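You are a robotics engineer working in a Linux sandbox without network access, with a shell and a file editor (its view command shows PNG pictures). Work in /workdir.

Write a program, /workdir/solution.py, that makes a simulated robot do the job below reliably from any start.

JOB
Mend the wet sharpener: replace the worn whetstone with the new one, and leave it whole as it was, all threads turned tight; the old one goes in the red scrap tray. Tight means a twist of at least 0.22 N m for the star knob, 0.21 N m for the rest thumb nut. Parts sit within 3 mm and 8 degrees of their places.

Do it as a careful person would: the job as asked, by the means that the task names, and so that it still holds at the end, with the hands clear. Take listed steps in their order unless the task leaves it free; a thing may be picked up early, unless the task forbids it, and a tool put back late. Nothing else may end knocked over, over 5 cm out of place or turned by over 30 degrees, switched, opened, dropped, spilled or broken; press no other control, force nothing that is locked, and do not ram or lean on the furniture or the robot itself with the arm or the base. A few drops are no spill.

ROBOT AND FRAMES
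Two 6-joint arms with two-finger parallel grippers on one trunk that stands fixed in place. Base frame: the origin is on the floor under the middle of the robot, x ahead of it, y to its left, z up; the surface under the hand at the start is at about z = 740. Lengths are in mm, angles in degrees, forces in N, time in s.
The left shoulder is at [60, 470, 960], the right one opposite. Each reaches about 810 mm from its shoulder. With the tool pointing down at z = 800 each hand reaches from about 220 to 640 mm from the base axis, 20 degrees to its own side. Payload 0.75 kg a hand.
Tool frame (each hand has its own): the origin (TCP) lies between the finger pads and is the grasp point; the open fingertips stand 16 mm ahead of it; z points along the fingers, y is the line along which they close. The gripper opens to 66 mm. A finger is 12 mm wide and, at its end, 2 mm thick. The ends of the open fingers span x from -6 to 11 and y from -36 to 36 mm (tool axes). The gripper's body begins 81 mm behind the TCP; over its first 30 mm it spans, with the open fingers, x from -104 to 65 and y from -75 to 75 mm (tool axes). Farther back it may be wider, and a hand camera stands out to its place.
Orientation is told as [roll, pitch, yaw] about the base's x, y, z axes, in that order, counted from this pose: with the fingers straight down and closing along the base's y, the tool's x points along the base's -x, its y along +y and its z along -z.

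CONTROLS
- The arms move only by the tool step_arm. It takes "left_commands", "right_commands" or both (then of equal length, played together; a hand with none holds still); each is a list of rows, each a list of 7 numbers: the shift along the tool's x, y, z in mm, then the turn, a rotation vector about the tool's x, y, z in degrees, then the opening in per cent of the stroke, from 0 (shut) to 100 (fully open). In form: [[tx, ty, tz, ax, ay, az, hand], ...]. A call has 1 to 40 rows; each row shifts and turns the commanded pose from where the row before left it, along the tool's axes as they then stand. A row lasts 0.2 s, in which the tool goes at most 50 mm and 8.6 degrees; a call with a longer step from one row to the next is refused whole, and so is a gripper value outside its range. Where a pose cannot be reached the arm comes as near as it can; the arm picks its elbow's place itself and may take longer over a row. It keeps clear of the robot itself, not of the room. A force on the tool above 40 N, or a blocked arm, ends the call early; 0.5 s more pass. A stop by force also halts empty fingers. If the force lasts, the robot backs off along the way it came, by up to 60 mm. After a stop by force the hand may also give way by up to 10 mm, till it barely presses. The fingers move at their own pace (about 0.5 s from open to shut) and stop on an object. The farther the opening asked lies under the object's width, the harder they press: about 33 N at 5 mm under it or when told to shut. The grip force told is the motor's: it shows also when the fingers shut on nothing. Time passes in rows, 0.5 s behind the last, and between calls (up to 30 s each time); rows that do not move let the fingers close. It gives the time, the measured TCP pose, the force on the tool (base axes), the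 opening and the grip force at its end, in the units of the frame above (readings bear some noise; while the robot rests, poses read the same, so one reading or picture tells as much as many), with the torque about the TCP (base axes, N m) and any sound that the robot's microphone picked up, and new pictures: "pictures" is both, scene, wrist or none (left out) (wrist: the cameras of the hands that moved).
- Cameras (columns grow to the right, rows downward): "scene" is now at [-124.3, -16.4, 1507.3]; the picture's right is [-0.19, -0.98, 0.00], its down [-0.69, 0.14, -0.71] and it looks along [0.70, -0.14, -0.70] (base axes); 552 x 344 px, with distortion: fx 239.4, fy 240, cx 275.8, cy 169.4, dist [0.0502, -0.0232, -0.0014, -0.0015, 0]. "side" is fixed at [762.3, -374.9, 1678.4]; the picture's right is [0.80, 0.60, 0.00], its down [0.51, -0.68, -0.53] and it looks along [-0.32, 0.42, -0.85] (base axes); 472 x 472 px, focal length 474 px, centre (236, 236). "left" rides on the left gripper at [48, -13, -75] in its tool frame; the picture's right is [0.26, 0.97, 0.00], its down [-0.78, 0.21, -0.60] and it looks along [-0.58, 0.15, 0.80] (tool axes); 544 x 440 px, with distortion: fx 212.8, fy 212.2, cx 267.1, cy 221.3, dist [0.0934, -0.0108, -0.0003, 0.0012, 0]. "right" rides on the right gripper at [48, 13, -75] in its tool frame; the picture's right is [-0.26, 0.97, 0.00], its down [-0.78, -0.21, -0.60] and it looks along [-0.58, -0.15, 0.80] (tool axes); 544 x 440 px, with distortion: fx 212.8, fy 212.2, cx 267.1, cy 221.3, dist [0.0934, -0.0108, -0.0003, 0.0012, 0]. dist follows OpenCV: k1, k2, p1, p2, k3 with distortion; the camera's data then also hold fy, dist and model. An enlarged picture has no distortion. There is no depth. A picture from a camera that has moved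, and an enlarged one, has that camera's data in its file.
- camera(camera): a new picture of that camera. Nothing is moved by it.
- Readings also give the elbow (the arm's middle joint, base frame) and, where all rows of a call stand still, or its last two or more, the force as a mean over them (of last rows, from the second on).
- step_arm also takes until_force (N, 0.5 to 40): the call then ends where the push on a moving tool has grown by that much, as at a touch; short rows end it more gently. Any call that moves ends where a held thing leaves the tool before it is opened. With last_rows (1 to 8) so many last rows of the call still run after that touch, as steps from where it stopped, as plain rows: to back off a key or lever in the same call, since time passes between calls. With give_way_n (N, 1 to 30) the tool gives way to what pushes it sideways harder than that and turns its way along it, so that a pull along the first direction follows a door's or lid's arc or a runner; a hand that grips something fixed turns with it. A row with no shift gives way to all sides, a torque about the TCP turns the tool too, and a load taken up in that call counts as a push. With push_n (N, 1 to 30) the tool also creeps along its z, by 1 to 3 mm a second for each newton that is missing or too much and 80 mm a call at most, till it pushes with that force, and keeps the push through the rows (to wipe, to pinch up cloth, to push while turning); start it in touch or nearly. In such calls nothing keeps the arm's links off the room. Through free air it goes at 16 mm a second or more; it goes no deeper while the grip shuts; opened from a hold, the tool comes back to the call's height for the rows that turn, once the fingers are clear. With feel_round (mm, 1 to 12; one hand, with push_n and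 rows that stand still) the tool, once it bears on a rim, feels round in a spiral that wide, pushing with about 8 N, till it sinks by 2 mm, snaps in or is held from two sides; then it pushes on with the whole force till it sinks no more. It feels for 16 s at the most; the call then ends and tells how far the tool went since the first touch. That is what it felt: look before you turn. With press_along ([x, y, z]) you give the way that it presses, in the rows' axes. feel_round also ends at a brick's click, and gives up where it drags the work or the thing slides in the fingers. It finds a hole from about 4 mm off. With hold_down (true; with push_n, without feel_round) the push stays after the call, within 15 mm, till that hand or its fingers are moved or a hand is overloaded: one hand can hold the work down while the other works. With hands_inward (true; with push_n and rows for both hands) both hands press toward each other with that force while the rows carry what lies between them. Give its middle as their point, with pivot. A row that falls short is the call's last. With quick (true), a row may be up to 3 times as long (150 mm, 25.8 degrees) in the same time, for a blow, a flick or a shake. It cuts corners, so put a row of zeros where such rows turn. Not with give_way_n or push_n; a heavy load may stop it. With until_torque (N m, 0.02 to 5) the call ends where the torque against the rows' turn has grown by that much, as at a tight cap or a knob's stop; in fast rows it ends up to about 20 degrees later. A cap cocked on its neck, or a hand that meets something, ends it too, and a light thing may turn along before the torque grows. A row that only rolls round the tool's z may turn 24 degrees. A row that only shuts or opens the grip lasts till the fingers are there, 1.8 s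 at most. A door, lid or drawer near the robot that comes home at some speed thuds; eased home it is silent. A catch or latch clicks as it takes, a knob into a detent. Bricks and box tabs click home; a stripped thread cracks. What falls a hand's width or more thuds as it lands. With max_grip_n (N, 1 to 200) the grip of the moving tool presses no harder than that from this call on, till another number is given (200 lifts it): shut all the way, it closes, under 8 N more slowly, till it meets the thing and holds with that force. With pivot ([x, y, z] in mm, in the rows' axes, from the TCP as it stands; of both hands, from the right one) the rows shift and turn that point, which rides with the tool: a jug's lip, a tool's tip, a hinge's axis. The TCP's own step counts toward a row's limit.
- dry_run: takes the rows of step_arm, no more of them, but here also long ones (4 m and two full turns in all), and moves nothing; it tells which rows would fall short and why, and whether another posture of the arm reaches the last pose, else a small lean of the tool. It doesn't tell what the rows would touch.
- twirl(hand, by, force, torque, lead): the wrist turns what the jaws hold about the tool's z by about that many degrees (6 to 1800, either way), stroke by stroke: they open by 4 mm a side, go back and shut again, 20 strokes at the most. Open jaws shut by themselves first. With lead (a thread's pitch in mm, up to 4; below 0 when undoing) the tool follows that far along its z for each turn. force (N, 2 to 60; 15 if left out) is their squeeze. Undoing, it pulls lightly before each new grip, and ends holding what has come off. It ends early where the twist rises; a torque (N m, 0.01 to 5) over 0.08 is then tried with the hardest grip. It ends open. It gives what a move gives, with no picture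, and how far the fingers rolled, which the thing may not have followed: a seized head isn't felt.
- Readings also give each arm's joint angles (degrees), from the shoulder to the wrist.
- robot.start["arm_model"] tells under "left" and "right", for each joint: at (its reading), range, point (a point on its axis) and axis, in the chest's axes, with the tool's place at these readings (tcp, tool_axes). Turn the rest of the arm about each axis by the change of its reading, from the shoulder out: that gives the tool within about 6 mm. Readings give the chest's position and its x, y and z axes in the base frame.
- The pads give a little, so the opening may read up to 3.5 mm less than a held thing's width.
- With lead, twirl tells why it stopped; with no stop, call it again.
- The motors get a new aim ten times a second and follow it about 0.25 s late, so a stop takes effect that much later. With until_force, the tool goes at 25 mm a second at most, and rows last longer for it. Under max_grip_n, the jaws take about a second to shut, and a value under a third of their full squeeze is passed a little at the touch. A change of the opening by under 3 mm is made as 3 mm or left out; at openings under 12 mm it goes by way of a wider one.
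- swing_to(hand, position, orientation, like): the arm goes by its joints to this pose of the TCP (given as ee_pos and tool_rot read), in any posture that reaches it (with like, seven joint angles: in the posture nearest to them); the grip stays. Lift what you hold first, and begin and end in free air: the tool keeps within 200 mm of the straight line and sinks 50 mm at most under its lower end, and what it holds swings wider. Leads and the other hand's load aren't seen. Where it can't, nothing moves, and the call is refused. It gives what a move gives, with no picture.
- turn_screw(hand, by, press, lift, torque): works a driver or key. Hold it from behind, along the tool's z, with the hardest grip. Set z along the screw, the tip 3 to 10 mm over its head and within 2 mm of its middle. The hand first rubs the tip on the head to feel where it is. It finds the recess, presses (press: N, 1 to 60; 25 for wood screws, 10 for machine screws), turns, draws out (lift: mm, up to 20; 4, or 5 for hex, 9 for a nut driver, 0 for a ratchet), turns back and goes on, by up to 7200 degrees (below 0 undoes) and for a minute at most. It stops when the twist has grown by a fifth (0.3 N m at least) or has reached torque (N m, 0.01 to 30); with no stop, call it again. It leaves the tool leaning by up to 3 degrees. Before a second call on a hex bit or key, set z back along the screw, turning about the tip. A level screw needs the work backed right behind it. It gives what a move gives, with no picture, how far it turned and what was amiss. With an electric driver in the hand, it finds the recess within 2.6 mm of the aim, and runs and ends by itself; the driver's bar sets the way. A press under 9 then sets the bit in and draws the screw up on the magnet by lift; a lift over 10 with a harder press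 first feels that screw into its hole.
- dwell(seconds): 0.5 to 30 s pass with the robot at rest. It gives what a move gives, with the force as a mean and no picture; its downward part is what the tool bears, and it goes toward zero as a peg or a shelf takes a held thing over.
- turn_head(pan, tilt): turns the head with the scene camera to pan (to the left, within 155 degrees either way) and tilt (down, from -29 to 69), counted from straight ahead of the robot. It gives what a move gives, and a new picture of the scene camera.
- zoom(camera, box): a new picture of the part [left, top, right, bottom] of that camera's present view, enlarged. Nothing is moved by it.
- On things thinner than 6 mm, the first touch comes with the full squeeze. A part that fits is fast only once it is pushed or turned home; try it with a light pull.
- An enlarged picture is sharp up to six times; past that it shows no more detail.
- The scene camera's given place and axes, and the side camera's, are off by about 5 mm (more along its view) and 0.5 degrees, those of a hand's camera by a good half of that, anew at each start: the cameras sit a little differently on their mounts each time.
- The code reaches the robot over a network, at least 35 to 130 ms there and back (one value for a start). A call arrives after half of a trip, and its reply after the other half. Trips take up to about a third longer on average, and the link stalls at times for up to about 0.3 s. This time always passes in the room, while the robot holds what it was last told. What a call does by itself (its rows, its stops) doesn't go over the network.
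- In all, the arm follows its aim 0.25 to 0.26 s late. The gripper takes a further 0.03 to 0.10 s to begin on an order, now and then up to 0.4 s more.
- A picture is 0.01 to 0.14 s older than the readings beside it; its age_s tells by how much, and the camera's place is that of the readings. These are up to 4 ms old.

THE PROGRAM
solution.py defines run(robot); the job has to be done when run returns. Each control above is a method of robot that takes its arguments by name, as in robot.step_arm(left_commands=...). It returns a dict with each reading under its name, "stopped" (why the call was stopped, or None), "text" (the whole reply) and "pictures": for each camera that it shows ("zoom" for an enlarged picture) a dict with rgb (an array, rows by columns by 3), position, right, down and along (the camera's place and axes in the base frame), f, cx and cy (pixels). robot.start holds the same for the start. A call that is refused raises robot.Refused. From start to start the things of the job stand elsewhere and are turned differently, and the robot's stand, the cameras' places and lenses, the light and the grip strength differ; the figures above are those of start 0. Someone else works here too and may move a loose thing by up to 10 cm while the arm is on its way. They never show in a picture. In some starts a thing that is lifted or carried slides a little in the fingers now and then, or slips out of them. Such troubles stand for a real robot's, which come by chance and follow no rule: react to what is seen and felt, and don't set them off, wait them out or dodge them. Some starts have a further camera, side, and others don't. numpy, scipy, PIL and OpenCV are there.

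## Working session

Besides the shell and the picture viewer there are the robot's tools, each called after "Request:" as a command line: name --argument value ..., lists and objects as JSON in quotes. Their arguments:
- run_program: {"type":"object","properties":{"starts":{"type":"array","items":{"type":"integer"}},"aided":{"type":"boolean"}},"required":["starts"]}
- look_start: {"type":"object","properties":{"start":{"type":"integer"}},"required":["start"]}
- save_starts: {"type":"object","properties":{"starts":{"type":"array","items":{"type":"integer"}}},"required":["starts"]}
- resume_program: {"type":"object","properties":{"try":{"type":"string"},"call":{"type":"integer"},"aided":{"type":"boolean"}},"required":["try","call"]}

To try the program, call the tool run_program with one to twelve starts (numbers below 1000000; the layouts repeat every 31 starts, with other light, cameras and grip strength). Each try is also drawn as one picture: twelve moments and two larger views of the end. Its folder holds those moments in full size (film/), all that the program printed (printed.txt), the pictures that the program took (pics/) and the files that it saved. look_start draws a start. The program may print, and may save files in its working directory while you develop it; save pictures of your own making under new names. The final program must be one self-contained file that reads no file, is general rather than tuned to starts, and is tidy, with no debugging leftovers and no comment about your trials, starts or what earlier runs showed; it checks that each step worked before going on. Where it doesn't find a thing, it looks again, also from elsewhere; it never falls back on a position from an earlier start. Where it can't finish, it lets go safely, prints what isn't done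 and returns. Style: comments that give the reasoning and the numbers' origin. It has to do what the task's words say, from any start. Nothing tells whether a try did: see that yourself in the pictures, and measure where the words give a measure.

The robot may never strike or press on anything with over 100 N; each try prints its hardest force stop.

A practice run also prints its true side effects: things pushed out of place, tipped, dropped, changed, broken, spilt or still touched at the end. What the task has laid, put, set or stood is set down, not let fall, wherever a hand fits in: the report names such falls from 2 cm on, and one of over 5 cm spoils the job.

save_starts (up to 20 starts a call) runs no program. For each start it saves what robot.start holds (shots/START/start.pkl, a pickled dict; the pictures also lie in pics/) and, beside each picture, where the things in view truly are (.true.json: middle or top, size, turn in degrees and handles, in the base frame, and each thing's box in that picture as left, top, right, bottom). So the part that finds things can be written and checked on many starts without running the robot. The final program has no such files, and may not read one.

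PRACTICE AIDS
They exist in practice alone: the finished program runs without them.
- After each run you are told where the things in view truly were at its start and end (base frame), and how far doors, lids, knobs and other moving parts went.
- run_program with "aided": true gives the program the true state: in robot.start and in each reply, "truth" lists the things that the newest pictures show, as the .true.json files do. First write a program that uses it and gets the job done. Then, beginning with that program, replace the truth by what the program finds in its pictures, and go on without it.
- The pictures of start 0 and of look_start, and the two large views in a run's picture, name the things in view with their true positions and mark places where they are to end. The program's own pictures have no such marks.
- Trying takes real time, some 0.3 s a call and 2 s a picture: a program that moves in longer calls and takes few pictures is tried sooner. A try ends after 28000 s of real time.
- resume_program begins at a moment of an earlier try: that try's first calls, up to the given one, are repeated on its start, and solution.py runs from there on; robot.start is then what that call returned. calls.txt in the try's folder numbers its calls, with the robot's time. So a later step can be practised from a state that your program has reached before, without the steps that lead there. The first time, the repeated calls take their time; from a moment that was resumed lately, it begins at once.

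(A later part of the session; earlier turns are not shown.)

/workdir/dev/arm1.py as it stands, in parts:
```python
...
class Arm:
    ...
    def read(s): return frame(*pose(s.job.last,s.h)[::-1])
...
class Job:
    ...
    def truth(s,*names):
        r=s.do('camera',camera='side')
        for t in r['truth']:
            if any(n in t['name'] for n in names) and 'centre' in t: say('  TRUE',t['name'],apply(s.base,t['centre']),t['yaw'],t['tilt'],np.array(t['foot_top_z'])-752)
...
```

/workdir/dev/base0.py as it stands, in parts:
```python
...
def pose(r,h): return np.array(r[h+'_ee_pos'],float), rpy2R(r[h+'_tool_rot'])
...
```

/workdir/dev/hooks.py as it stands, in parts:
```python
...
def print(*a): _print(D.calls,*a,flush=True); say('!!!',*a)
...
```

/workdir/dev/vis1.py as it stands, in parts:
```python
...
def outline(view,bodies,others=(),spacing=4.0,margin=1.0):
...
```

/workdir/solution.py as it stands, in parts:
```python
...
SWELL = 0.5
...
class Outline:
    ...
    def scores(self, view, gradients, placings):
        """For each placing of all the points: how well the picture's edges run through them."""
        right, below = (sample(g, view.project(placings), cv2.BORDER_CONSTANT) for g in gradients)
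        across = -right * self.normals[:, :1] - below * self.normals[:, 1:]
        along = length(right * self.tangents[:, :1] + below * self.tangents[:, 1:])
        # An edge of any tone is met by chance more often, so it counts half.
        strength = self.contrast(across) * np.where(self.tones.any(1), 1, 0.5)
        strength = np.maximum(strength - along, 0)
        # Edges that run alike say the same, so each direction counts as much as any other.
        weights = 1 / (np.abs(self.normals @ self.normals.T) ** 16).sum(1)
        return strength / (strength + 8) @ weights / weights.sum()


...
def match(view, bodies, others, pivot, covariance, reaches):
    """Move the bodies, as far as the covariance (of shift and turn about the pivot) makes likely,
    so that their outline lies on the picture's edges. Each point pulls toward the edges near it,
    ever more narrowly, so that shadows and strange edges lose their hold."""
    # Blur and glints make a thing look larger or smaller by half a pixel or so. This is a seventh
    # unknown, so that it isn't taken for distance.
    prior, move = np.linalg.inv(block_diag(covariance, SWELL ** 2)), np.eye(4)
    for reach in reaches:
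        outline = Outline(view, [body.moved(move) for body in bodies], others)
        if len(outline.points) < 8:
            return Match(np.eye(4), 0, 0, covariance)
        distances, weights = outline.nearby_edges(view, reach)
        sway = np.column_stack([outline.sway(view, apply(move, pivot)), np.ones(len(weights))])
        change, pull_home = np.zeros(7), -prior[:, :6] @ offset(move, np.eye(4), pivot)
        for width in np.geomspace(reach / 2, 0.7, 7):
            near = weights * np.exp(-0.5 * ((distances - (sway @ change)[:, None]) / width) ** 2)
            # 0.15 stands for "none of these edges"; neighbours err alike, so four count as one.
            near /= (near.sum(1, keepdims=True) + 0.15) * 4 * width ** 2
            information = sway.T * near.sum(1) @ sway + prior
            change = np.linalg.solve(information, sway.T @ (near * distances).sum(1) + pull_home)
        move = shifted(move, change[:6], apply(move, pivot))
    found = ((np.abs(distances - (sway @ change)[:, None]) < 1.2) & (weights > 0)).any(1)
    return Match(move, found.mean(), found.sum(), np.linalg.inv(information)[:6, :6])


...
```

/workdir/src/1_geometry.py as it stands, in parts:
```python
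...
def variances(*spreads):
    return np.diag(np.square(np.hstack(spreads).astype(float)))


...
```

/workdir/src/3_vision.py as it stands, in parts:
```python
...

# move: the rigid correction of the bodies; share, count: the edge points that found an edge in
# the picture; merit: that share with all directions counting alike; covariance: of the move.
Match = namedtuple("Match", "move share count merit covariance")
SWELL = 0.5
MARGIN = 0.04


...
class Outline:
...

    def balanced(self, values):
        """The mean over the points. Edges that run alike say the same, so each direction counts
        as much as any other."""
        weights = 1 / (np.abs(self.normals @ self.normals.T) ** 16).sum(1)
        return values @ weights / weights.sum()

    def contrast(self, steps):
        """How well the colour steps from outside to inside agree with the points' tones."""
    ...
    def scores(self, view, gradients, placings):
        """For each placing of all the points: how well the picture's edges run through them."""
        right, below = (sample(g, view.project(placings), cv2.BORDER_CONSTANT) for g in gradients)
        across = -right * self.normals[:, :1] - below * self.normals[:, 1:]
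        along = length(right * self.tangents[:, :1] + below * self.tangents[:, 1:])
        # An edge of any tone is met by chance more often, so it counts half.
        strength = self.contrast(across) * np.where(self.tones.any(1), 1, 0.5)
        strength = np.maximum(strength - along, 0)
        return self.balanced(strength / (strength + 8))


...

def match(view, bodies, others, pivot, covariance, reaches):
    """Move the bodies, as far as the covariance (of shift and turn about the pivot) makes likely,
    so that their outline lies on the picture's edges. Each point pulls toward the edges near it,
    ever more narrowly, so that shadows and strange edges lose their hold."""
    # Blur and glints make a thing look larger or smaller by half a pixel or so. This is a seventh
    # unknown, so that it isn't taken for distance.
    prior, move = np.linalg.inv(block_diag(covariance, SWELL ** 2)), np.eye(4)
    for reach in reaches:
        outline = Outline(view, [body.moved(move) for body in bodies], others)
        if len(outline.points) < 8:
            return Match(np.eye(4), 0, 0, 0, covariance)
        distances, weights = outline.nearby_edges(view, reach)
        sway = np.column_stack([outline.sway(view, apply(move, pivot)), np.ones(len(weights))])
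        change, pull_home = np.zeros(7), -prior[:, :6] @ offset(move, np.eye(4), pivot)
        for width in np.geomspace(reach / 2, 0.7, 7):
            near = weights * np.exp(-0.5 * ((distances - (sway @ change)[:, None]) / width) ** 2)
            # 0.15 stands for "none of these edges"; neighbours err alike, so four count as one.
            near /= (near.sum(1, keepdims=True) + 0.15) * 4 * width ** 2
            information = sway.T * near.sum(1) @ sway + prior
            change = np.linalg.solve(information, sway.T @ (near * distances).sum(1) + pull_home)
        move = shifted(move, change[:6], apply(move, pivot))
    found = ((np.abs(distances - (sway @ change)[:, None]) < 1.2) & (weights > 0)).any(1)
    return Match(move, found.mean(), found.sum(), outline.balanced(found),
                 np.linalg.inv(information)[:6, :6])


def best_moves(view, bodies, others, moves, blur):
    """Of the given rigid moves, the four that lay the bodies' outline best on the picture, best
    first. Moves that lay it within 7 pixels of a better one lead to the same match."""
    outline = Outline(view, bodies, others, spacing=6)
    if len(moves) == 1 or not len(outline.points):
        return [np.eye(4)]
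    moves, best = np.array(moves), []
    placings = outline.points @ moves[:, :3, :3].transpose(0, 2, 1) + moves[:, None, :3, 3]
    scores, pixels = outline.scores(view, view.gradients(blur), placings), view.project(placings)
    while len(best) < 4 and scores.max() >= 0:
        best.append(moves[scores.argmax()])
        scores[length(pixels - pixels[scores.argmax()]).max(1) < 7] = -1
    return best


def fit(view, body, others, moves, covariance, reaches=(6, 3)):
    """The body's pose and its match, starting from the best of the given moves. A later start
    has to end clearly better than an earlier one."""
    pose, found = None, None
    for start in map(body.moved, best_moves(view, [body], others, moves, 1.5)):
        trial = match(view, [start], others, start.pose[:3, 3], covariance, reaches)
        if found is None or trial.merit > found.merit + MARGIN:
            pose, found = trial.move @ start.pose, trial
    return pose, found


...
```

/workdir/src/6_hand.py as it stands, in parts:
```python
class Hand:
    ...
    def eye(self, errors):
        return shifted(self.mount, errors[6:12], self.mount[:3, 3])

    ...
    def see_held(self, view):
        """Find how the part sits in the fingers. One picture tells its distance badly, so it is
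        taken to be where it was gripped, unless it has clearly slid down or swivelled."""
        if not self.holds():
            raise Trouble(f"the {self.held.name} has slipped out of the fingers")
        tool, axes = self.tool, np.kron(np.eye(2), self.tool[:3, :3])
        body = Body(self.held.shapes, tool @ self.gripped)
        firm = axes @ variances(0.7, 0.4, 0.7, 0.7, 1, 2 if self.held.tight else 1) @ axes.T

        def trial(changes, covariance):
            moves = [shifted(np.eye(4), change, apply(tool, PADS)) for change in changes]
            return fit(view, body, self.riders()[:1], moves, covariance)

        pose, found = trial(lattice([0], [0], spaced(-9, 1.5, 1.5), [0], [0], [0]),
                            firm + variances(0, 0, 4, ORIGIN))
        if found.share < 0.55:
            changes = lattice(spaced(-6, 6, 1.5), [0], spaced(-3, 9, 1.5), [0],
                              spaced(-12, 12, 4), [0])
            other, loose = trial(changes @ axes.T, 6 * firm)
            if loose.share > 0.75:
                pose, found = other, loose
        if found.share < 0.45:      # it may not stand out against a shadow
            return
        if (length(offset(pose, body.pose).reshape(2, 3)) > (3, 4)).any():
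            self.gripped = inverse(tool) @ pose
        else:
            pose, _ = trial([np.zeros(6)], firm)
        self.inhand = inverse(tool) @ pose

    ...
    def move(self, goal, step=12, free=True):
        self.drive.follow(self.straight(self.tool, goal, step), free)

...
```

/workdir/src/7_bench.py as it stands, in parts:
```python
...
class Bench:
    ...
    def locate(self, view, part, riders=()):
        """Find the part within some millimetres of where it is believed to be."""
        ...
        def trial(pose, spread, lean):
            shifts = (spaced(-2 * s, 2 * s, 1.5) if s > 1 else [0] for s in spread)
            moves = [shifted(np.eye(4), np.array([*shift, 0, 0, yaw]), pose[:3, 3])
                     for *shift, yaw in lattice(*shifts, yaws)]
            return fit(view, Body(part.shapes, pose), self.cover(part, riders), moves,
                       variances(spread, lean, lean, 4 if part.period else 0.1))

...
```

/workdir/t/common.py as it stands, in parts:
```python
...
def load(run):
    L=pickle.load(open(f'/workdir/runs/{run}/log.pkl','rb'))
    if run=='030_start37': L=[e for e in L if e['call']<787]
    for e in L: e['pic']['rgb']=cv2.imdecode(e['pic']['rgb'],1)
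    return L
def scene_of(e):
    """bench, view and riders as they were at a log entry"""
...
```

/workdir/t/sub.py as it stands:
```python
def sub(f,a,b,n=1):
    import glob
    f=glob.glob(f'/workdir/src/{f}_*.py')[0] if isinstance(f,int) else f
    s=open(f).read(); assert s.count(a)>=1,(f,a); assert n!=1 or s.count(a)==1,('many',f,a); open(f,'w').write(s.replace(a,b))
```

```bash
cd /workdir && export OMP_NUM_THREADS=1; python - <<'EOF'
exec(open('t/sub.py').read())
sub(3,'''# move: the rigid correction of the bodies; share, count: the edge points that found an edge in
# the picture; merit: that share with all directions counting alike; covariance: of the move.
Match = namedtuple("Match", "move share count merit covariance")
''','''# move: the rigid correction of the bodies; share, count: the edge points that found an edge in
# the picture; covariance: of the correction.
Match = namedtuple("Match", "move share count covariance")
''')
sub(3,'''    def balanced(self, values):
        """The mean over the points. Edges that run alike say the same, so each direction counts
        as much as any other."""
        weights = 1 / (np.abs(self.normals @ self.normals.T) ** 16).sum(1)
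        return values @ weights / weights.sum()

''','')
sub(3,'''        return self.balanced(strength / (strength + 8))
''','''        # Edges that run alike say the same, so each direction counts as much as any other.
        weights = 1 / (np.abs(self.normals @ self.normals.T) ** 16).sum(1)
        return strength / (strength + 8) @ weights / weights.sum()
''')
sub(3,"return Match(np.eye(4), 0, 0, 0, covariance)","return Match(np.eye(4), 0, 0, covariance)")
sub(3,"    return Match(move, found.mean(), found.sum(), outline.balanced(found),\n                 np.linalg.inv(information)[:6, :6])","    return Match(move, found.mean(), found.sum(), np.linalg.inv(information)[:6, :6])")
sub(3,"trial.merit > found.merit + MARGIN","trial.count > found.count + 3")
sub(3,'''A later start
    has to end clearly better than an earlier one."""''','''A later start
    has to end better than an earlier one by more points than chance would give it."""''')
sub(3,"SWELL = 0.5\nMARGIN = 0.04\n","SWELL = 0.5\n")
EOF
(time python t/loc.py "" > /tmp/loc1.txt 2>&1 &); time python t/held.py "" > /tmp/held1.txt; tail -15 /tmp/held1.txt; sleep 120; cat /tmp/loc1.txt
```

```text
drip feeder    n 47 mean [-0.09  0.32  0.25  0.05] sd [0.57 0.69 0.87 0.51] max [1.4 2.  2.5 1.4] share min 0.8 med 0.92 slid 0.0
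thumb nut      n 97 mean [ 0.41 -0.17  0.12  0.08] sd [0.85 0.51 0.86 0.7 ] max [2.9 2.1 2.6 3.8] share min 0.55 med 0.80 slid 2.0
tool rest      n 54 mean [ 0.34  0.16 -0.53  0.25] sd [1.64 0.57 0.81 0.4 ] max [4.6 2.2 2.1 1. ] share min 0.72 med 0.84 slid 0.0
star knob      n 60 mean [ 0.18  0.09  0.64 -0.09] sd [0.37 0.36 0.45 0.53] max [1.  1.1 1.7 1.7] share min 0.81 med 0.92 slid 0.0
stone flange   n 55 mean [-0.53 -0.05  0.32  0.14] sd [0.56 0.42 0.62 0.65] max [1.8 0.9 2.1 1.6] share min 0.58 med 0.80 slid 3.0
worn stone     n 20 mean [ 0.08  0.55 -0.58  0.11] sd [0.31 0.45 0.51 0.27] max [0.6 1.3 1.4 0.6] share min 0.87 med 0.90 slid 1.0
new stone      n 55 mean [0.15 0.23 0.13 0.05] sd [0.57 0.35 0.52 0.73] max [1.3 1.  1.3 1.8] share min 0.69 med 0.83 slid 3.0
slide 5
drip feeder    n 47 mean [-0.07  0.32  0.21  0.04] sd [0.57 0.68 0.82 0.51] max [1.3 2.  2.5 1.3] share min 0.8 med 0.92 slid 47.0
thumb nut      n 97 mean [ 0.33 -0.2   0.19  0.07] sd [0.85 0.51 1.07 0.71] max [2.6 2.1 3.9 3.8] share min 0.57 med 0.79 slid 96.0
tool rest      n 54 mean [ 0.31  0.13 -0.35  0.23] sd [1.61 0.6  1.13 0.38] max [4.5 2.2 4.  0.9] share min 0.72 med 0.84 slid 52.0
star knob      n 60 mean [ 0.17  0.1   0.67 -0.08] sd [0.39 0.37 0.51 0.52] max [0.9 1.1 2.4 1.6] share min 0.81 med 0.91 slid 60.0
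stone flange   n 55 mean [-0.53 -0.05  0.32  0.14] sd [0.62 0.43 0.78 0.67] max [2.  0.9 2.5 1.6] share min 0.57 med 0.79 slid 54.0
worn stone     n 20 mean [ 0.07  0.56 -0.57  0.11] sd [0.31 0.45 0.51 0.27] max [0.6 1.3 1.4 0.6] share min 0.87 med 0.90 slid 20.0
new stone      n 55 mean [0.3  0.22 0.11 0.02] sd [0.46 0.36 0.64 0.76] max [1.3 1.  2.1 1.8] share min 0.66 med 0.82 slid 53.0
    029_start4 137 left thumb nut True [(np.float64(0.9), 45)] [-3.8  4.1 -0.5]
    029_start4 372 stone flange True [(np.float64(0.85), 103)] [-0.6  2.2 -1.1]
    029_start9 55 drip feeder True [(np.float64(1.0), 107)] [-2.5 -0.6 -0.3]
    029_start9 767 right thumb nut True [(np.float64(1.0), 43)] [-2.   0.1  1.8]
    030_start32 390 new stone True [(np.float64(0.86), 196)] [-1.8  2.  -0.2]
    030_start33 958 drip feeder True [(np.float64(1.0), 87)] [-0.1  0.8 -2.9]
    030_start36 430 new stone True [(np.float64(0.81), 188)] [ 2.   1.2 -0.3]
    030_start37 138 left thumb nut True [(np.float64(0.62), 34)] [ 0.1 -0.6 -2.4]
    030_start44 595 tool rest True [(np.float64(0.89), 238)] [-0.2 -3.2  0.7]
    030_start45 881 drip feeder True [(np.float64(0.99), 86)] [-2.2  1.4  0. ]
    030_start47 574 tool rest True [(np.float64(0.98), 242)] [-2.  -2.   1.1]
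    030_start47 579 tool rest True [(np.float64(0.94), 265)] [-1.8 -2.2  1.1]
    030_start49 627 right thumb nut True [(np.float64(0.94), 45)] [0.1 2.8 0.1]
    030_start49 632 right thumb nut True [(np.float64(0.89), 49)] [ 0.5  2.6 -0.3]
    030_start51 224 tool rest True [(np.float64(0.83), 234)] [-0.1  0.   2.6]
    030_start51 678 left thumb nut True [(np.float64(0.84), 51)] [-1.8 -1.7  0.6]
drip feeder seat     n  59 fail 0 mean [-0.13  0.01  0.12] sd [0.47 0.24 0.53] max [2.1 0.9 2.1] share min 0.88 med 0.99 tilt 0.0
drip feeder stand    n  43 fail 0 mean [ 0.02  0.15 -0.11] sd [0.66 0.75 0.44] max [2.4 2.2 1.6] share min 0.81 med 0.98 tilt 0.0
new stone seat       n  17 fail 0 mean [0.63 0.27 0.09] sd [0.34 0.41 0.45] max [1.2 1.1 0.9] share min 0.80 med 0.89 tilt 0.0
new stone stand      n  48 fail 0 mean [ 0.47 -0.22 -0.03] sd [0.82 0.52 0.61] max [2.3 1.6 1.4] share min 0.78 med 0.88 tilt 0.0
star knob seat       n 133 fail 0 mean [-0.01 -0.07  0.42] sd [0.21 0.2  0.47] max [0.8 0.8 1.8] share min 0.80 med 0.94 tilt 0.0
star knob stand      n 101 fail 0 mean [ 0.6  -0.23 -0.54] sd [0.32 0.42 0.15] max [1.4 0.9 0.8] share min 0.80 med 0.94 tilt 0.0
stone flange seat    n  59 fail 0 mean [-0.55 -0.06  0.5 ] sd [0.22 0.24 0.42] max [1.5 0.8 1.6] share min 0.68 med 0.92 tilt 0.0
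stone flange stand   n  57 fail 0 mean [-0.23  0.17  0.51] sd [0.62 0.49 0.27] max [2.  1.2 1.1] share min 0.70 med 0.89 tilt 0.0
thumb nut seat       n 260 fail 0 mean [ 0.05 -0.1   0.26] sd [0.15 0.38 0.76] max [0.9 0.8 2.3] share min 0.55 med 0.92 tilt 0.0
thumb nut stand      n  94 fail 0 mean [ 0.43  0.06 -0.29] sd [0.99 0.74 0.29] max [5.3 2.4 1.8] share min 0.76 med 0.92 tilt 0.0
tool rest seat       n  57 fail 0 mean [-0.08 -0.02 -0.61] sd [0.32 0.19 0.67] max [1.2 0.7 2.6] share min 0.74 med 0.91 tilt 0.0
tool rest stand      n  48 fail 0 mean [-0.19  0.07 -0.97] sd [0.91 0.65 0.31] max [3.2 2.  1.9] share min 0.82 med 0.94 tilt 0.0
worn stone seat      n  44 fail 0 mean [ 0.08 -0.09 -0.18] sd [0.12 0.11 0.13] max [0.6 0.6 0.4] share min 0.94 med 0.96 tilt 0.0
worn stone stand     n  30 fail 0 mean [ 0.23  0.05 -0.18] sd [0.46 0.44 0.49] max [1.  0.9 1.7] share min 0.90 med 0.95 tilt 0.0
real	0m31.934s
user	0m29.251s
sys	0m2.183s

real	1m54.522s
user	1m53.589s
sys	0m1.514s
```

```bash
cd /workdir && export OMP_NUM_THREADS=1; sed -i 's/while len(best) < 4 and/while len(best) < 8 and/; s/the four that lay/the eight that lay/' src/3_vision.py; (time python t/loc.py "rest" > /tmp/loc1.txt 2>&1 &); time python t/loc.py "nut" ; cat /tmp/loc1.txt; python t/held.py "" | tail -15
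```

```text
    029_start4 137 left thumb nut True [(np.float64(0.9), 45)] [-3.8  4.1 -0.5]
    030_start36 638 right thumb nut True [(np.float64(0.95), 56)] [-2.  -2.   2.7]
    030_start37 138 left thumb nut True [(np.float64(0.64), 35)] [ 0.1 -0.6 -2.4]
    030_start49 627 right thumb nut True [(np.float64(0.96), 46)] [0.1 2.8 0.1]
    030_start49 632 right thumb nut True [(np.float64(0.89), 49)] [ 0.5  2.6 -0.3]
    030_start51 678 left thumb nut True [(np.float64(0.84), 51)] [-1.8 -1.7  0.6]
thumb nut seat       n 260 fail 0 mean [ 0.06 -0.1   0.26] sd [0.15 0.38 0.76] max [0.8 0.8 2.3] share min 0.52 med 0.92 tilt 0.0
thumb nut stand      n  94 fail 0 mean [ 0.44  0.06 -0.31] sd [1.   0.74 0.36] max [5.3 2.4 2.7] share min 0.75 med 0.93 tilt 3.8
    030_start37 252 tool rest True [(np.float64(0.82), 180)] [ 0.6 -0.2  3.1]
    030_start47 574 tool rest True [(np.float64(0.98), 242)] [-2.  -2.   1.1]
    030_start47 579 tool rest True [(np.float64(0.93), 264)] [-1.8 -2.2  1.1]
    030_start51 224 tool rest True [(np.float64(0.84), 239)] [-0.1  0.   2.5]
tool rest seat       n  57 fail 0 mean [-0.1  -0.02 -0.59] sd [0.29 0.18 0.77] max [1.2 0.7 3.1] share min 0.74 med 0.92 tilt 0.0
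tool rest stand      n  48 fail 0 mean [-0.3   0.06 -0.94] sd [0.76 0.65 0.39] max [2.2 2.  1.9] share min 0.87 med 0.94 tilt 0.0
drip feeder    n 47 mean [-0.09  0.32  0.25  0.05] sd [0.57 0.69 0.87 0.51] max [1.4 2.  2.5 1.4] share min 0.8 med 0.92 slid 0.0
thumb nut      n 97 mean [ 0.41 -0.17  0.12  0.08] sd [0.85 0.51 0.86 0.7 ] max [2.9 2.1 2.6 3.8] share min 0.55 med 0.80 slid 2.0
tool rest      n 54 mean [ 0.34  0.16 -0.53  0.25] sd [1.64 0.57 0.81 0.4 ] max [4.6 2.2 2.1 1. ] share min 0.72 med 0.84 slid 0.0
star knob      n 60 mean [ 0.18  0.09  0.64 -0.09] sd [0.37 0.36 0.45 0.53] max [1.  1.1 1.7 1.7] share min 0.81 med 0.92 slid 0.0
stone flange   n 55 mean [-0.53 -0.05  0.32  0.14] sd [0.56 0.42 0.62 0.65] max [1.8 0.9 2.1 1.6] share min 0.58 med 0.80 slid 3.0
worn stone     n 20 mean [ 0.08  0.55 -0.58  0.11] sd [0.31 0.45 0.51 0.27] max [0.6 1.3 1.4 0.6] share min 0.87 med 0.90 slid 1.0
new stone      n 55 mean [0.15 0.23 0.13 0.05] sd [0.57 0.35 0.52 0.73] max [1.3 1.  1.3 1.8] share min 0.69 med 0.83 slid 3.0
slide 5
drip feeder    n 47 mean [-0.07  0.32  0.21  0.04] sd [0.57 0.68 0.82 0.51] max [1.3 2.  2.5 1.3] share min 0.8 med 0.92 slid 47.0
thumb nut      n 97 mean [ 0.33 -0.2   0.19  0.07] sd [0.85 0.51 1.07 0.71] max [2.6 2.1 3.9 3.8] share min 0.57 med 0.79 slid 96.0
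tool rest      n 54 mean [ 0.31  0.13 -0.35  0.23] sd [1.61 0.6  1.13 0.38] max [4.5 2.2 4.  0.9] share min 0.72 med 0.84 slid 52.0
star knob      n 60 mean [ 0.17  0.1   0.67 -0.08] sd [0.39 0.37 0.51 0.52] max [0.9 1.1 2.4 1.6] share min 0.81 med 0.91 slid 60.0
stone flange   n 55 mean [-0.53 -0.05  0.32  0.14] sd [0.62 0.43 0.78 0.67] max [2.  0.9 2.5 1.6] share min 0.57 med 0.79 slid 54.0
worn stone     n 20 mean [ 0.07  0.56 -0.57  0.11] sd [0.31 0.45 0.51 0.27] max [0.6 1.3 1.4 0.6] share min 0.87 med 0.90 slid 20.0
new stone      n 55 mean [0.3  0.22 0.11 0.02] sd [0.46 0.36 0.64 0.76] max [1.3 1.  2.1 1.8] share min 0.66 med 0.82 slid 53.0
real	0m23.855s
user	0m22.972s
sys	0m0.478s

real	0m33.039s
user	0m32.409s
sys	0m0.596s
```

```bash
cd /workdir && export OMP_NUM_THREADS=1; cat > /tmp/a.py <<'EOF'
exec(open('/workdir/t/loc.py').read().split("\nif __name__")[0])
_m=match
def match(view,bodies,*a):
    m=_m(view,bodies,*a); print('   start',bodies[0].pose[:3,3],'->',(m.move@bodies[0].pose)[:3,3],round(m.share,2),m.count); return m
for r,c in (('030_start37',252),('030_start51',224)):
    L={e['call']:e for e in load(r)}
    e=L[c]; b,v,Q,riders=scene_of(e); p=Q['tool rest']; print(c,p.pose[:3,3],truth(e,p,p.pose)[0]); b.locate(v,p,riders)
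EOF
python /tmp/a.py
```

```text
252 [-47.   0. 113.] [-48.   0. 122.]
   start [-47.    0.  111.5] -> [-47.29  -0.07 113.94] 0.81 174
   start [-47.   0. 119.] -> [-47.36  -0.18 115.16] 0.82 180
   start [-47.   0. 113.] -> [-47.3   -0.07 114.12] 0.8 176
   start [-47.    0.  114.5] -> [-47.33  -0.07 114.15] 0.81 182
224 [-47.12  -0.06 112.84] [-47.   0. 122.]
   start [-47.     0.   112.84] -> [-47.16  -0.05 114.25] 0.72 208
   start [-47.     0.   112.84] -> [-47.13   0.03 114.81] 0.82 233
   start [-47.     0.   106.84] -> [-47.12  -0.17 112.52] 0.72 204
   start [-47.     0.   118.84] -> [-46.82  -0.02 120.56] 0.27 71
   start [-47.     0.   118.84] -> [-47.25  -0.04 115.29] 0.78 226
   start [-47.     0.   118.84] -> [-47.5   -0.23 117.01] 0.79 231
   start [-47.     0.   111.34] -> [-47.15  -0.06 114.16] 0.71 199
   start [-47.     0.   106.84] -> [-47.04  -0.01 113.97] 0.78 219
```

```bash
cd /workdir && export OMP_NUM_THREADS=1; cp -r src /tmp/src_a; python - <<'EOF'
exec(open('t/sub.py').read())
sub(3,"def match(view, bodies, others, pivot, covariance, reaches):","def match(view, bodies, others, pivot, covariance, reaches, move=np.eye(4)):")
sub(3,"    prior, move = np.linalg.inv(block_diag(covariance, SWELL ** 2)), np.eye(4)\n","    prior = np.linalg.inv(block_diag(covariance, SWELL ** 2))\n")
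sub(3,'''    pose, found = None, None
    for start in map(body.moved, best_moves(view, [body], others, moves, 1.5)):
        trial = match(view, [start], others, start.pose[:3, 3], covariance, reaches)
        if found is None or trial.count > found.count + 3:
            pose, found = trial.move @ start.pose, trial
    return pose, found
''','''    found = None
    for start in best_moves(view, [body], others, moves, 1.5):
        trial = match(view, [body], others, body.pose[:3, 3], covariance, reaches, start)
        if found is None or trial.count > found.count + 3:
            found = trial
    return found.move @ body.pose, found
''')
sub(6,"other, loose = trial(changes @ axes.T, 6 * firm)","other, loose = trial(changes @ axes.T, axes @ variances(4, 1, 5, 2, 8, 3) @ axes.T)")
sub(7,"variances(spread, lean, lean, 4 if part.period else 0.1))","variances(spread, lean, lean, max(yaws) + 0.1))")
EOF
(time python t/loc.py "" > /tmp/loc1.txt 2>&1 &); python t/held.py "" > /tmp/held1.txt; tail -15 /tmp/held1.txt; sleep 200; cat /tmp/loc1.txt
```

```text
drip feeder    n 47 mean [-0.09  0.32  0.25  0.05] sd [0.57 0.69 0.87 0.51] max [1.4 2.  2.5 1.4] share min 0.8 med 0.92 slid 0.0
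thumb nut      n 97 mean [ 0.41 -0.17  0.12  0.08] sd [0.85 0.51 0.86 0.7 ] max [2.9 2.1 2.6 3.8] share min 0.54 med 0.79 slid 2.0
tool rest      n 54 mean [ 0.34  0.16 -0.53  0.25] sd [1.64 0.57 0.81 0.4 ] max [4.6 2.2 2.1 1. ] share min 0.72 med 0.84 slid 0.0
star knob      n 60 mean [ 0.18  0.09  0.64 -0.09] sd [0.37 0.36 0.45 0.53] max [1.  1.1 1.7 1.7] share min 0.81 med 0.92 slid 0.0
stone flange   n 55 mean [-0.52 -0.05  0.29  0.15] sd [0.56 0.43 0.64 0.64] max [1.8 0.9 2.1 1.6] share min 0.58 med 0.80 slid 3.0
worn stone     n 20 mean [ 0.08  0.55 -0.58  0.11] sd [0.31 0.45 0.51 0.27] max [0.6 1.3 1.4 0.6] share min 0.88 med 0.90 slid 1.0
new stone      n 55 mean [0.14 0.23 0.13 0.02] sd [0.56 0.35 0.52 0.74] max [1.3 1.  1.3 1.8] share min 0.69 med 0.83 slid 3.0
slide 5
drip feeder    n 47 mean [-0.02  0.32  0.12  0.05] sd [0.58 0.68 0.83 0.52] max [1.3 2.  2.4 1.4] share min 0.8 med 0.92 slid 46.0
thumb nut      n 97 mean [ 0.49 -0.18 -0.02  0.07] sd [0.84 0.5  1.08 0.71] max [2.7 2.  5.9 3.9] share min 0.54 med 0.79 slid 96.0
tool rest      n 54 mean [ 0.34  0.16 -0.74  0.26] sd [1.61 0.61 0.91 0.4 ] max [4.6 2.3 3.7 1.2] share min 0.7 med 0.84 slid 53.0
star knob      n 60 mean [ 0.29  0.1   0.44 -0.07] sd [0.39 0.36 0.5  0.51] max [1.1 1.1 2.1 1.6] share min 0.81 med 0.91 slid 60.0
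stone flange   n 55 mean [-0.48 -0.05  0.15  0.18] sd [0.62 0.43 0.78 0.69] max [1.9 0.9 2.4 1.7] share min 0.57 med 0.80 slid 54.0
worn stone     n 20 mean [ 0.08  0.55 -0.58  0.11] sd [0.31 0.45 0.51 0.27] max [0.6 1.3 1.4 0.6] share min 0.87 med 0.90 slid 20.0
new stone      n 55 mean [0.3  0.22 0.08 0.01] sd [0.46 0.36 0.64 0.76] max [1.3 1.  2.1 1.8] share min 0.66 med 0.82 slid 53.0
    029_start4 137 left thumb nut True [(np.float64(0.94), 47)] [-3.7  4.  -0.6]
    029_start4 372 stone flange True [(np.float64(0.85), 103)] [-0.6  2.1 -1. ]
    029_start9 55 drip feeder True [(np.float64(1.0), 107)] [-2.4 -0.5 -0.3]
    030_start32 390 new stone True [(np.float64(0.86), 196)] [-1.8  2.  -0.2]
    030_start36 430 new stone True [(np.float64(0.81), 188)] [ 2.   1.2 -0.2]
    030_start47 574 tool rest True [(np.float64(0.98), 243)] [-2.  -2.   1.1]
    030_start47 579 tool rest True [(np.float64(0.94), 265)] [-1.8 -2.2  1.1]
    030_start49 627 right thumb nut True [(np.float64(0.96), 46)] [0.1 2.8 0.1]
    030_start49 632 right thumb nut True [(np.float64(0.89), 49)] [ 0.4  2.5 -0.2]
    030_start51 224 tool rest True [(np.float64(0.82), 232)] [-0.1  0.   2.5]
    030_start51 678 left thumb nut True [(np.float64(0.84), 51)] [-1.8 -1.7  0.7]
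drip feeder seat     n  59 fail 0 mean [-0.14  0.01  0.13] sd [0.44 0.24 0.49] max [1.1 0.9 1.1] share min 0.88 med 0.99 tilt 0.0
drip feeder stand    n  43 fail 0 mean [ 0.04  0.12 -0.1 ] sd [0.65 0.75 0.44] max [2.4 2.  1.7] share min 0.80 med 0.98 tilt 0.0
new stone seat       n  17 fail 0 mean [0.64 0.27 0.08] sd [0.34 0.41 0.46] max [1.2 1.1 1. ] share min 0.79 med 0.89 tilt 0.0
new stone stand      n  48 fail 0 mean [ 0.46 -0.22 -0.02] sd [0.82 0.52 0.6 ] max [2.3 1.6 1.4] share min 0.79 med 0.88 tilt 0.0
star knob seat       n 133 fail 0 mean [ 0.   -0.07  0.38] sd [0.21 0.2  0.41] max [0.8 0.8 1.4] share min 0.80 med 0.94 tilt 0.0
star knob stand      n 101 fail 0 mean [ 0.58 -0.23 -0.52] sd [0.31 0.41 0.15] max [1.3 0.9 0.8] share min 0.83 med 0.94 tilt 0.0
stone flange seat    n  59 fail 0 mean [-0.55 -0.06  0.51] sd [0.23 0.24 0.41] max [1.5 0.8 1.3] share min 0.70 med 0.92 tilt 0.0
stone flange stand   n  57 fail 0 mean [-0.23  0.17  0.51] sd [0.62 0.49 0.27] max [2.  1.2 1.1] share min 0.73 med 0.88 tilt 0.0
thumb nut seat       n 260 fail 0 mean [ 0.08 -0.09  0.17] sd [0.16 0.38 0.68] max [0.6 0.8 1.8] share min 0.51 med 0.92 tilt 0.0
thumb nut stand      n  94 fail 0 mean [ 0.41  0.05 -0.27] sd [0.94 0.74 0.25] max [5.2 2.4 0.7] share min 0.75 med 0.92 tilt 0.0
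tool rest seat       n  57 fail 0 mean [-0.09 -0.02 -0.58] sd [0.28 0.18 0.65] max [1.2 0.7 2.5] share min 0.74 med 0.92 tilt 0.0
tool rest stand      n  48 fail 0 mean [-0.26  0.07 -0.94] sd [0.77 0.65 0.35] max [2.2 2.  1.9] share min 0.88 med 0.94 tilt 0.0
worn stone seat      n  44 fail 0 mean [ 0.08 -0.09 -0.18] sd [0.12 0.11 0.13] max [0.6 0.6 0.4] share min 0.94 med 0.96 tilt 0.0
worn stone stand     n  30 fail 0 mean [ 0.23  0.05 -0.19] sd [0.46 0.44 0.49] max [1.  0.9 1.7] share min 0.90 med 0.95 tilt 0.0
real	2m19.420s
user	2m18.660s
sys	0m1.537s
```

```bash
cd /workdir && cat t/reach.py t/reach2.py t/plan.py; grep -n "=====\|!!!" runs/030_start32/dbg.txt | tail; tail -22 runs/030_start32/dbg.txt | cut -c1-200
```

```text
exec(open('/workdir/t/common.py').read())
for run,step in [a.split(':') for a in sys.argv[1:]]:
    job=job_at(run,step); b=job.bench; p=b.new; b.fixtures.append(Body([BATTENS],at(85,275))); rel=job.reliefs(p)
    Hand.REACH=640
    for h,pose,what in ((job.hands[0],p.seat,'direct l'),(job.hands[1],at(-45,200),'relay r'),(job.hands[1],at(-52,192),'relay r2')):
        r=[]
        for g in p.grips:
            for s in p.spins:
                T=pose@s@g; rise=p.guided(pose)+6
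                if h.strain(T,p,rise,rel)<99: r.append((round(length(h.wrist(up(T,rise)))),round(tilt(g)),round(heading(-T[:,0])),round(h.joints(up(T,rise))[2],1)))
        print(run,what,sorted(r)[:3],h.errors[:6],h.errors[12:15])
exec(open('/workdir/t/common.py').read())
out=[]
for r in sorted(glob.glob('/workdir/runs/029_*')+glob.glob('/workdir/runs/03?_*')):
    run=os.path.basename(r)
    if not os.path.exists(r+'/ck12.pkl'): continue
    job=job_at(run,12); o=pickle.load(open(r+'/ck12.pkl','rb'))['origin']; row=[]
    if o is None: continue
    for h in job.hands:
        for T in (down((0,0,130),-30*h.arm.sign),down((-47,-95*h.arm.sign,131),-30*h.arm.sign)):
            nominal=length(h.arm.wrist(at(*o)@T)); row+= [length(h.arm.wrist(h.arm.pose(h.joints(T))))-nominal if nominal<603 else np.nan, length(h.wrist(T))-nominal]
    print(run,o[:2],np.round(row,0)[1::2],[h.errors[:6].round(1) for h in job.hands]); out.append(row)
print(np.nanmean(out,0),np.nanstd(out,0))
exec(open('/workdir/t/common.py').read())
rng=np.random.default_rng(0)
for n in map(int,sys.argv[1:]):
    s,o=start(n); job=Job(Fake(s)); job.hand=job.hands[1]; b=job.bench; b.robot_base=frame(place=-o); b.new.pose=at(85,275,12); b.tray.pose=at(70,-275); b.fixtures.append(Body([BATTENS],at(85,275))); out=[]; t0=time.time()
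    def carry(part,places):
        c=job.plan(part,places)
        if c is None: out.append(f'{part.name}: NONE'); return False
        h,g=c; job.hand=h; g=g@at(*rng.normal(0,.7,3)); h.held=part; pr,place=job.best_place(h,part,g,places(h),job.reliefs(part)); h.held=None
        if place is None: out.append(f'{part.name}: NOPLACE'); return False
        out.append(f"{part.name} {h.drive.side[0]} p{tilt(g)*np.sign(g[2,0]):.0f} y{heading(-(part.pose@g)[:,0]):.0f}>{heading(-(place@g)[:,0]):.0f} s{length(h.wrist(part.pose@g)):.0f}>{length(h.wrist(place@g)):.0f} {place[:3,3].astype(int)} ${pr:.1f}")
        part.pose=at(*rng.normal(0,1,2))@place; part.untouched=False; return True
    way=[b.feeder,*b.nuts,b.rest,b.knob,b.flange]
    for p in way:
        if p.tight: p.pose=up(p.seat,LOOSE)
        carry(p,job.stands(p))
    pl=lambda h:[(0,up(b.tray.pose,4)@s) for s in b.worn.spins]
    if not carry(b.worn,pl): carry(b.worn,job.stands(b.worn)); carry(b.worn,pl)
    for p in [b.new,*way[::-1]]:
        pl=lambda h:[(0,up(p.seat,LOOSE if p.tight else 0)@s) for s in p.spins]
        if not carry(p,pl): carry(p,job.stands(p)); carry(p,pl)
        p.pose=p.seat
    print(n,o,round(time.time()-t0)); print('   '+'\n   '.join(out))
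44:  54 ===== 6 take off the left thumb nut t 129.6 wall 199 cpu 23
74: 143 ===== 7 take off the right thumb nut t 283.1 wall 471 cpu 24
96: 218 !!! Trying to take off the right thumb nut: stopped in row 7 (right hand): the held thing left the tool; the commanded pose is now the measured one.
99: 221 ===== 8 take off the tool rest t 407.4 wall 681 cpu 26
120: 249 ===== 9 take off the star knob t 455.3 wall 756 cpu 34
148: 330 ===== 10 take off the stone flange t 589.8 wall 974 cpu 35
168: 362 ===== 11 put the worn stone in the scrap tray t 633.1 wall 1039 cpu 36
188: 387 ===== 12 fit the new stone t 674.6 wall 1098 cpu 37
208: 412 !!! Giving up: neither hand can bring the new stone to its place. Not done: fit the new stone; fit the stone flange; fit and tighten the star knob; fit the tool rest; fit and tighten the right thumb nut; fit and tighten the left thumb nut; fit the drip feeder.
210: 413 !!! END t 724.8 wall 1168 cpu 38
 388   travel [-204. -435.  288.] tilt 3 yaw -1 miss [ 0.8  -1.95 -0.06 -0.12  0.19 -0.33] bias [ 0.22 -0.36 -0.02  0.12  0.42  0.37] play [ 0.1   0.14  0.04 -0.05 -0.03  0.07]
 389   travel [ 41. 266.  69.] tilt 24 yaw -75 miss [ 3.59  0.62  1.47  0.14 -0.26 -0.03] bias [ 0.22 -0.04  0.6   0.09 -0.18 -0.07] play [ 0.03  0.02 -0.01 -0.06 -0.1   0.02]
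 390   look l 0.91 105 innov [-2.09 -1.56 -0.25  0.    0.07  0.22] at [ 40. 263.  57.]
 390   seen new stone 0.86 196 [ 83.22 277.04  11.79] err [-1.8  2.1 -0.2] yaw 0.0/0.0 tilt 0.7/0
 391   settle 1 tol 1.5 [ 0.15  2.04 -4.33] -> [-0.59  0.31 -0.75  0.14 -0.21  0.14]
 393   slide True 15:(-0.1,-0.2,-0.5) 4:(1.0,-0.8,0.6) rot [ 0.04 -0.17  0.25] F [-0.2, 0.9, 2.3]
 394   look l 0.8 76 innov [-0.64 -0.86  0.09 -0.38  0.28  0.06] at [ 39. 266.  29.]
 394   seen new stone 0.86 189 [ 83.93 276.63  11.06] err [-1.2  1.8 -0.9] yaw 0.0/0.0 tilt 1.2/0
 395   settle 1 tol 0.9 [ 1.7  -1.39 -3.41] -> [-0.35 -0.68  0.27  0.06 -0.11  0.11]
 397   took new stone 39.8 33.1 [ 8.63 45.   23.99]
 399   slide True 4:(0.6,-0.9,2.3) 7:(-0.3,-0.7,1.6) rot [-0.19  0.03 -0.04] F [2.0, -1.2, -6.8]
 400   travel [-78. 169.  70.] tilt 24 yaw -45 miss [-1.99  0.86 -0.68  0.31  0.24  0.15] bias [ 0.07 -0.1   0.45  0.19 -0.03 -0.31] play [ 0.04  0.01  0.04 -0.07 -0.07  0.08]
 401   look l 0.8 110 innov [-0.13 -1.37 -0.31  0.48 -0.09  0.68] at [-43. 199.  47.]
 401   held new stone 0.78 169 [ 0.14 -0.58 -0.19 -0.05 -1.26  0.04]  err [-0.7  0.7  0.1] yaw 29.7/30.0 tilt 2.0/1
 404   settle 3 tol 1.5 [ -1.52   1.58 -42.13] -> [-0.47  0.91 -1.58  0.27  0.13 -0.02]
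 406   slide True 1:(-2.3,1.0,-3.0) -2:(-1.0,1.8,-2.5) rot [0.41 0.25 0.24] F [-0.4, 1.5, -3.3]
 411   slide True 11:(0.4,-0.5,1.2) 21:(-0.1,-0.2,0.8) 32:(1.3,-0.5,1.9) rot [-0.21 -0.28  0.17] F [2.8, -2.7, -2.3]
 412   look l 0.87 105 innov [-0.08 -1.2   0.12  0.37 -0.03  0.44] at [-75. 167.  46.]
 412   seen new stone 0.8 195 [-44.3  199.19   0.59] err [-1.4  1.3  0.6] yaw 29.8/30.0 tilt 0.9/0
 412 !!! Giving up: neither hand can bring the new stone to its place. Not done: fit the new stone; fit the stone flange; fit and tighten the star knob; fit the tool rest; fit and tighten the right th
 413   travel [-205.  643.  295.] tilt 4 yaw 5 miss [ 0.84  0.09 -0.76 -0.29 -0.52  0.13] bias [ 0.21 -0.33  0.37 -0.19 -0.01 -0.08] play [ 0.06  0.06  0.04 -0.11 -0.01  0.03]
 413 !!! END t 724.8 wall 1168 cpu 38
```

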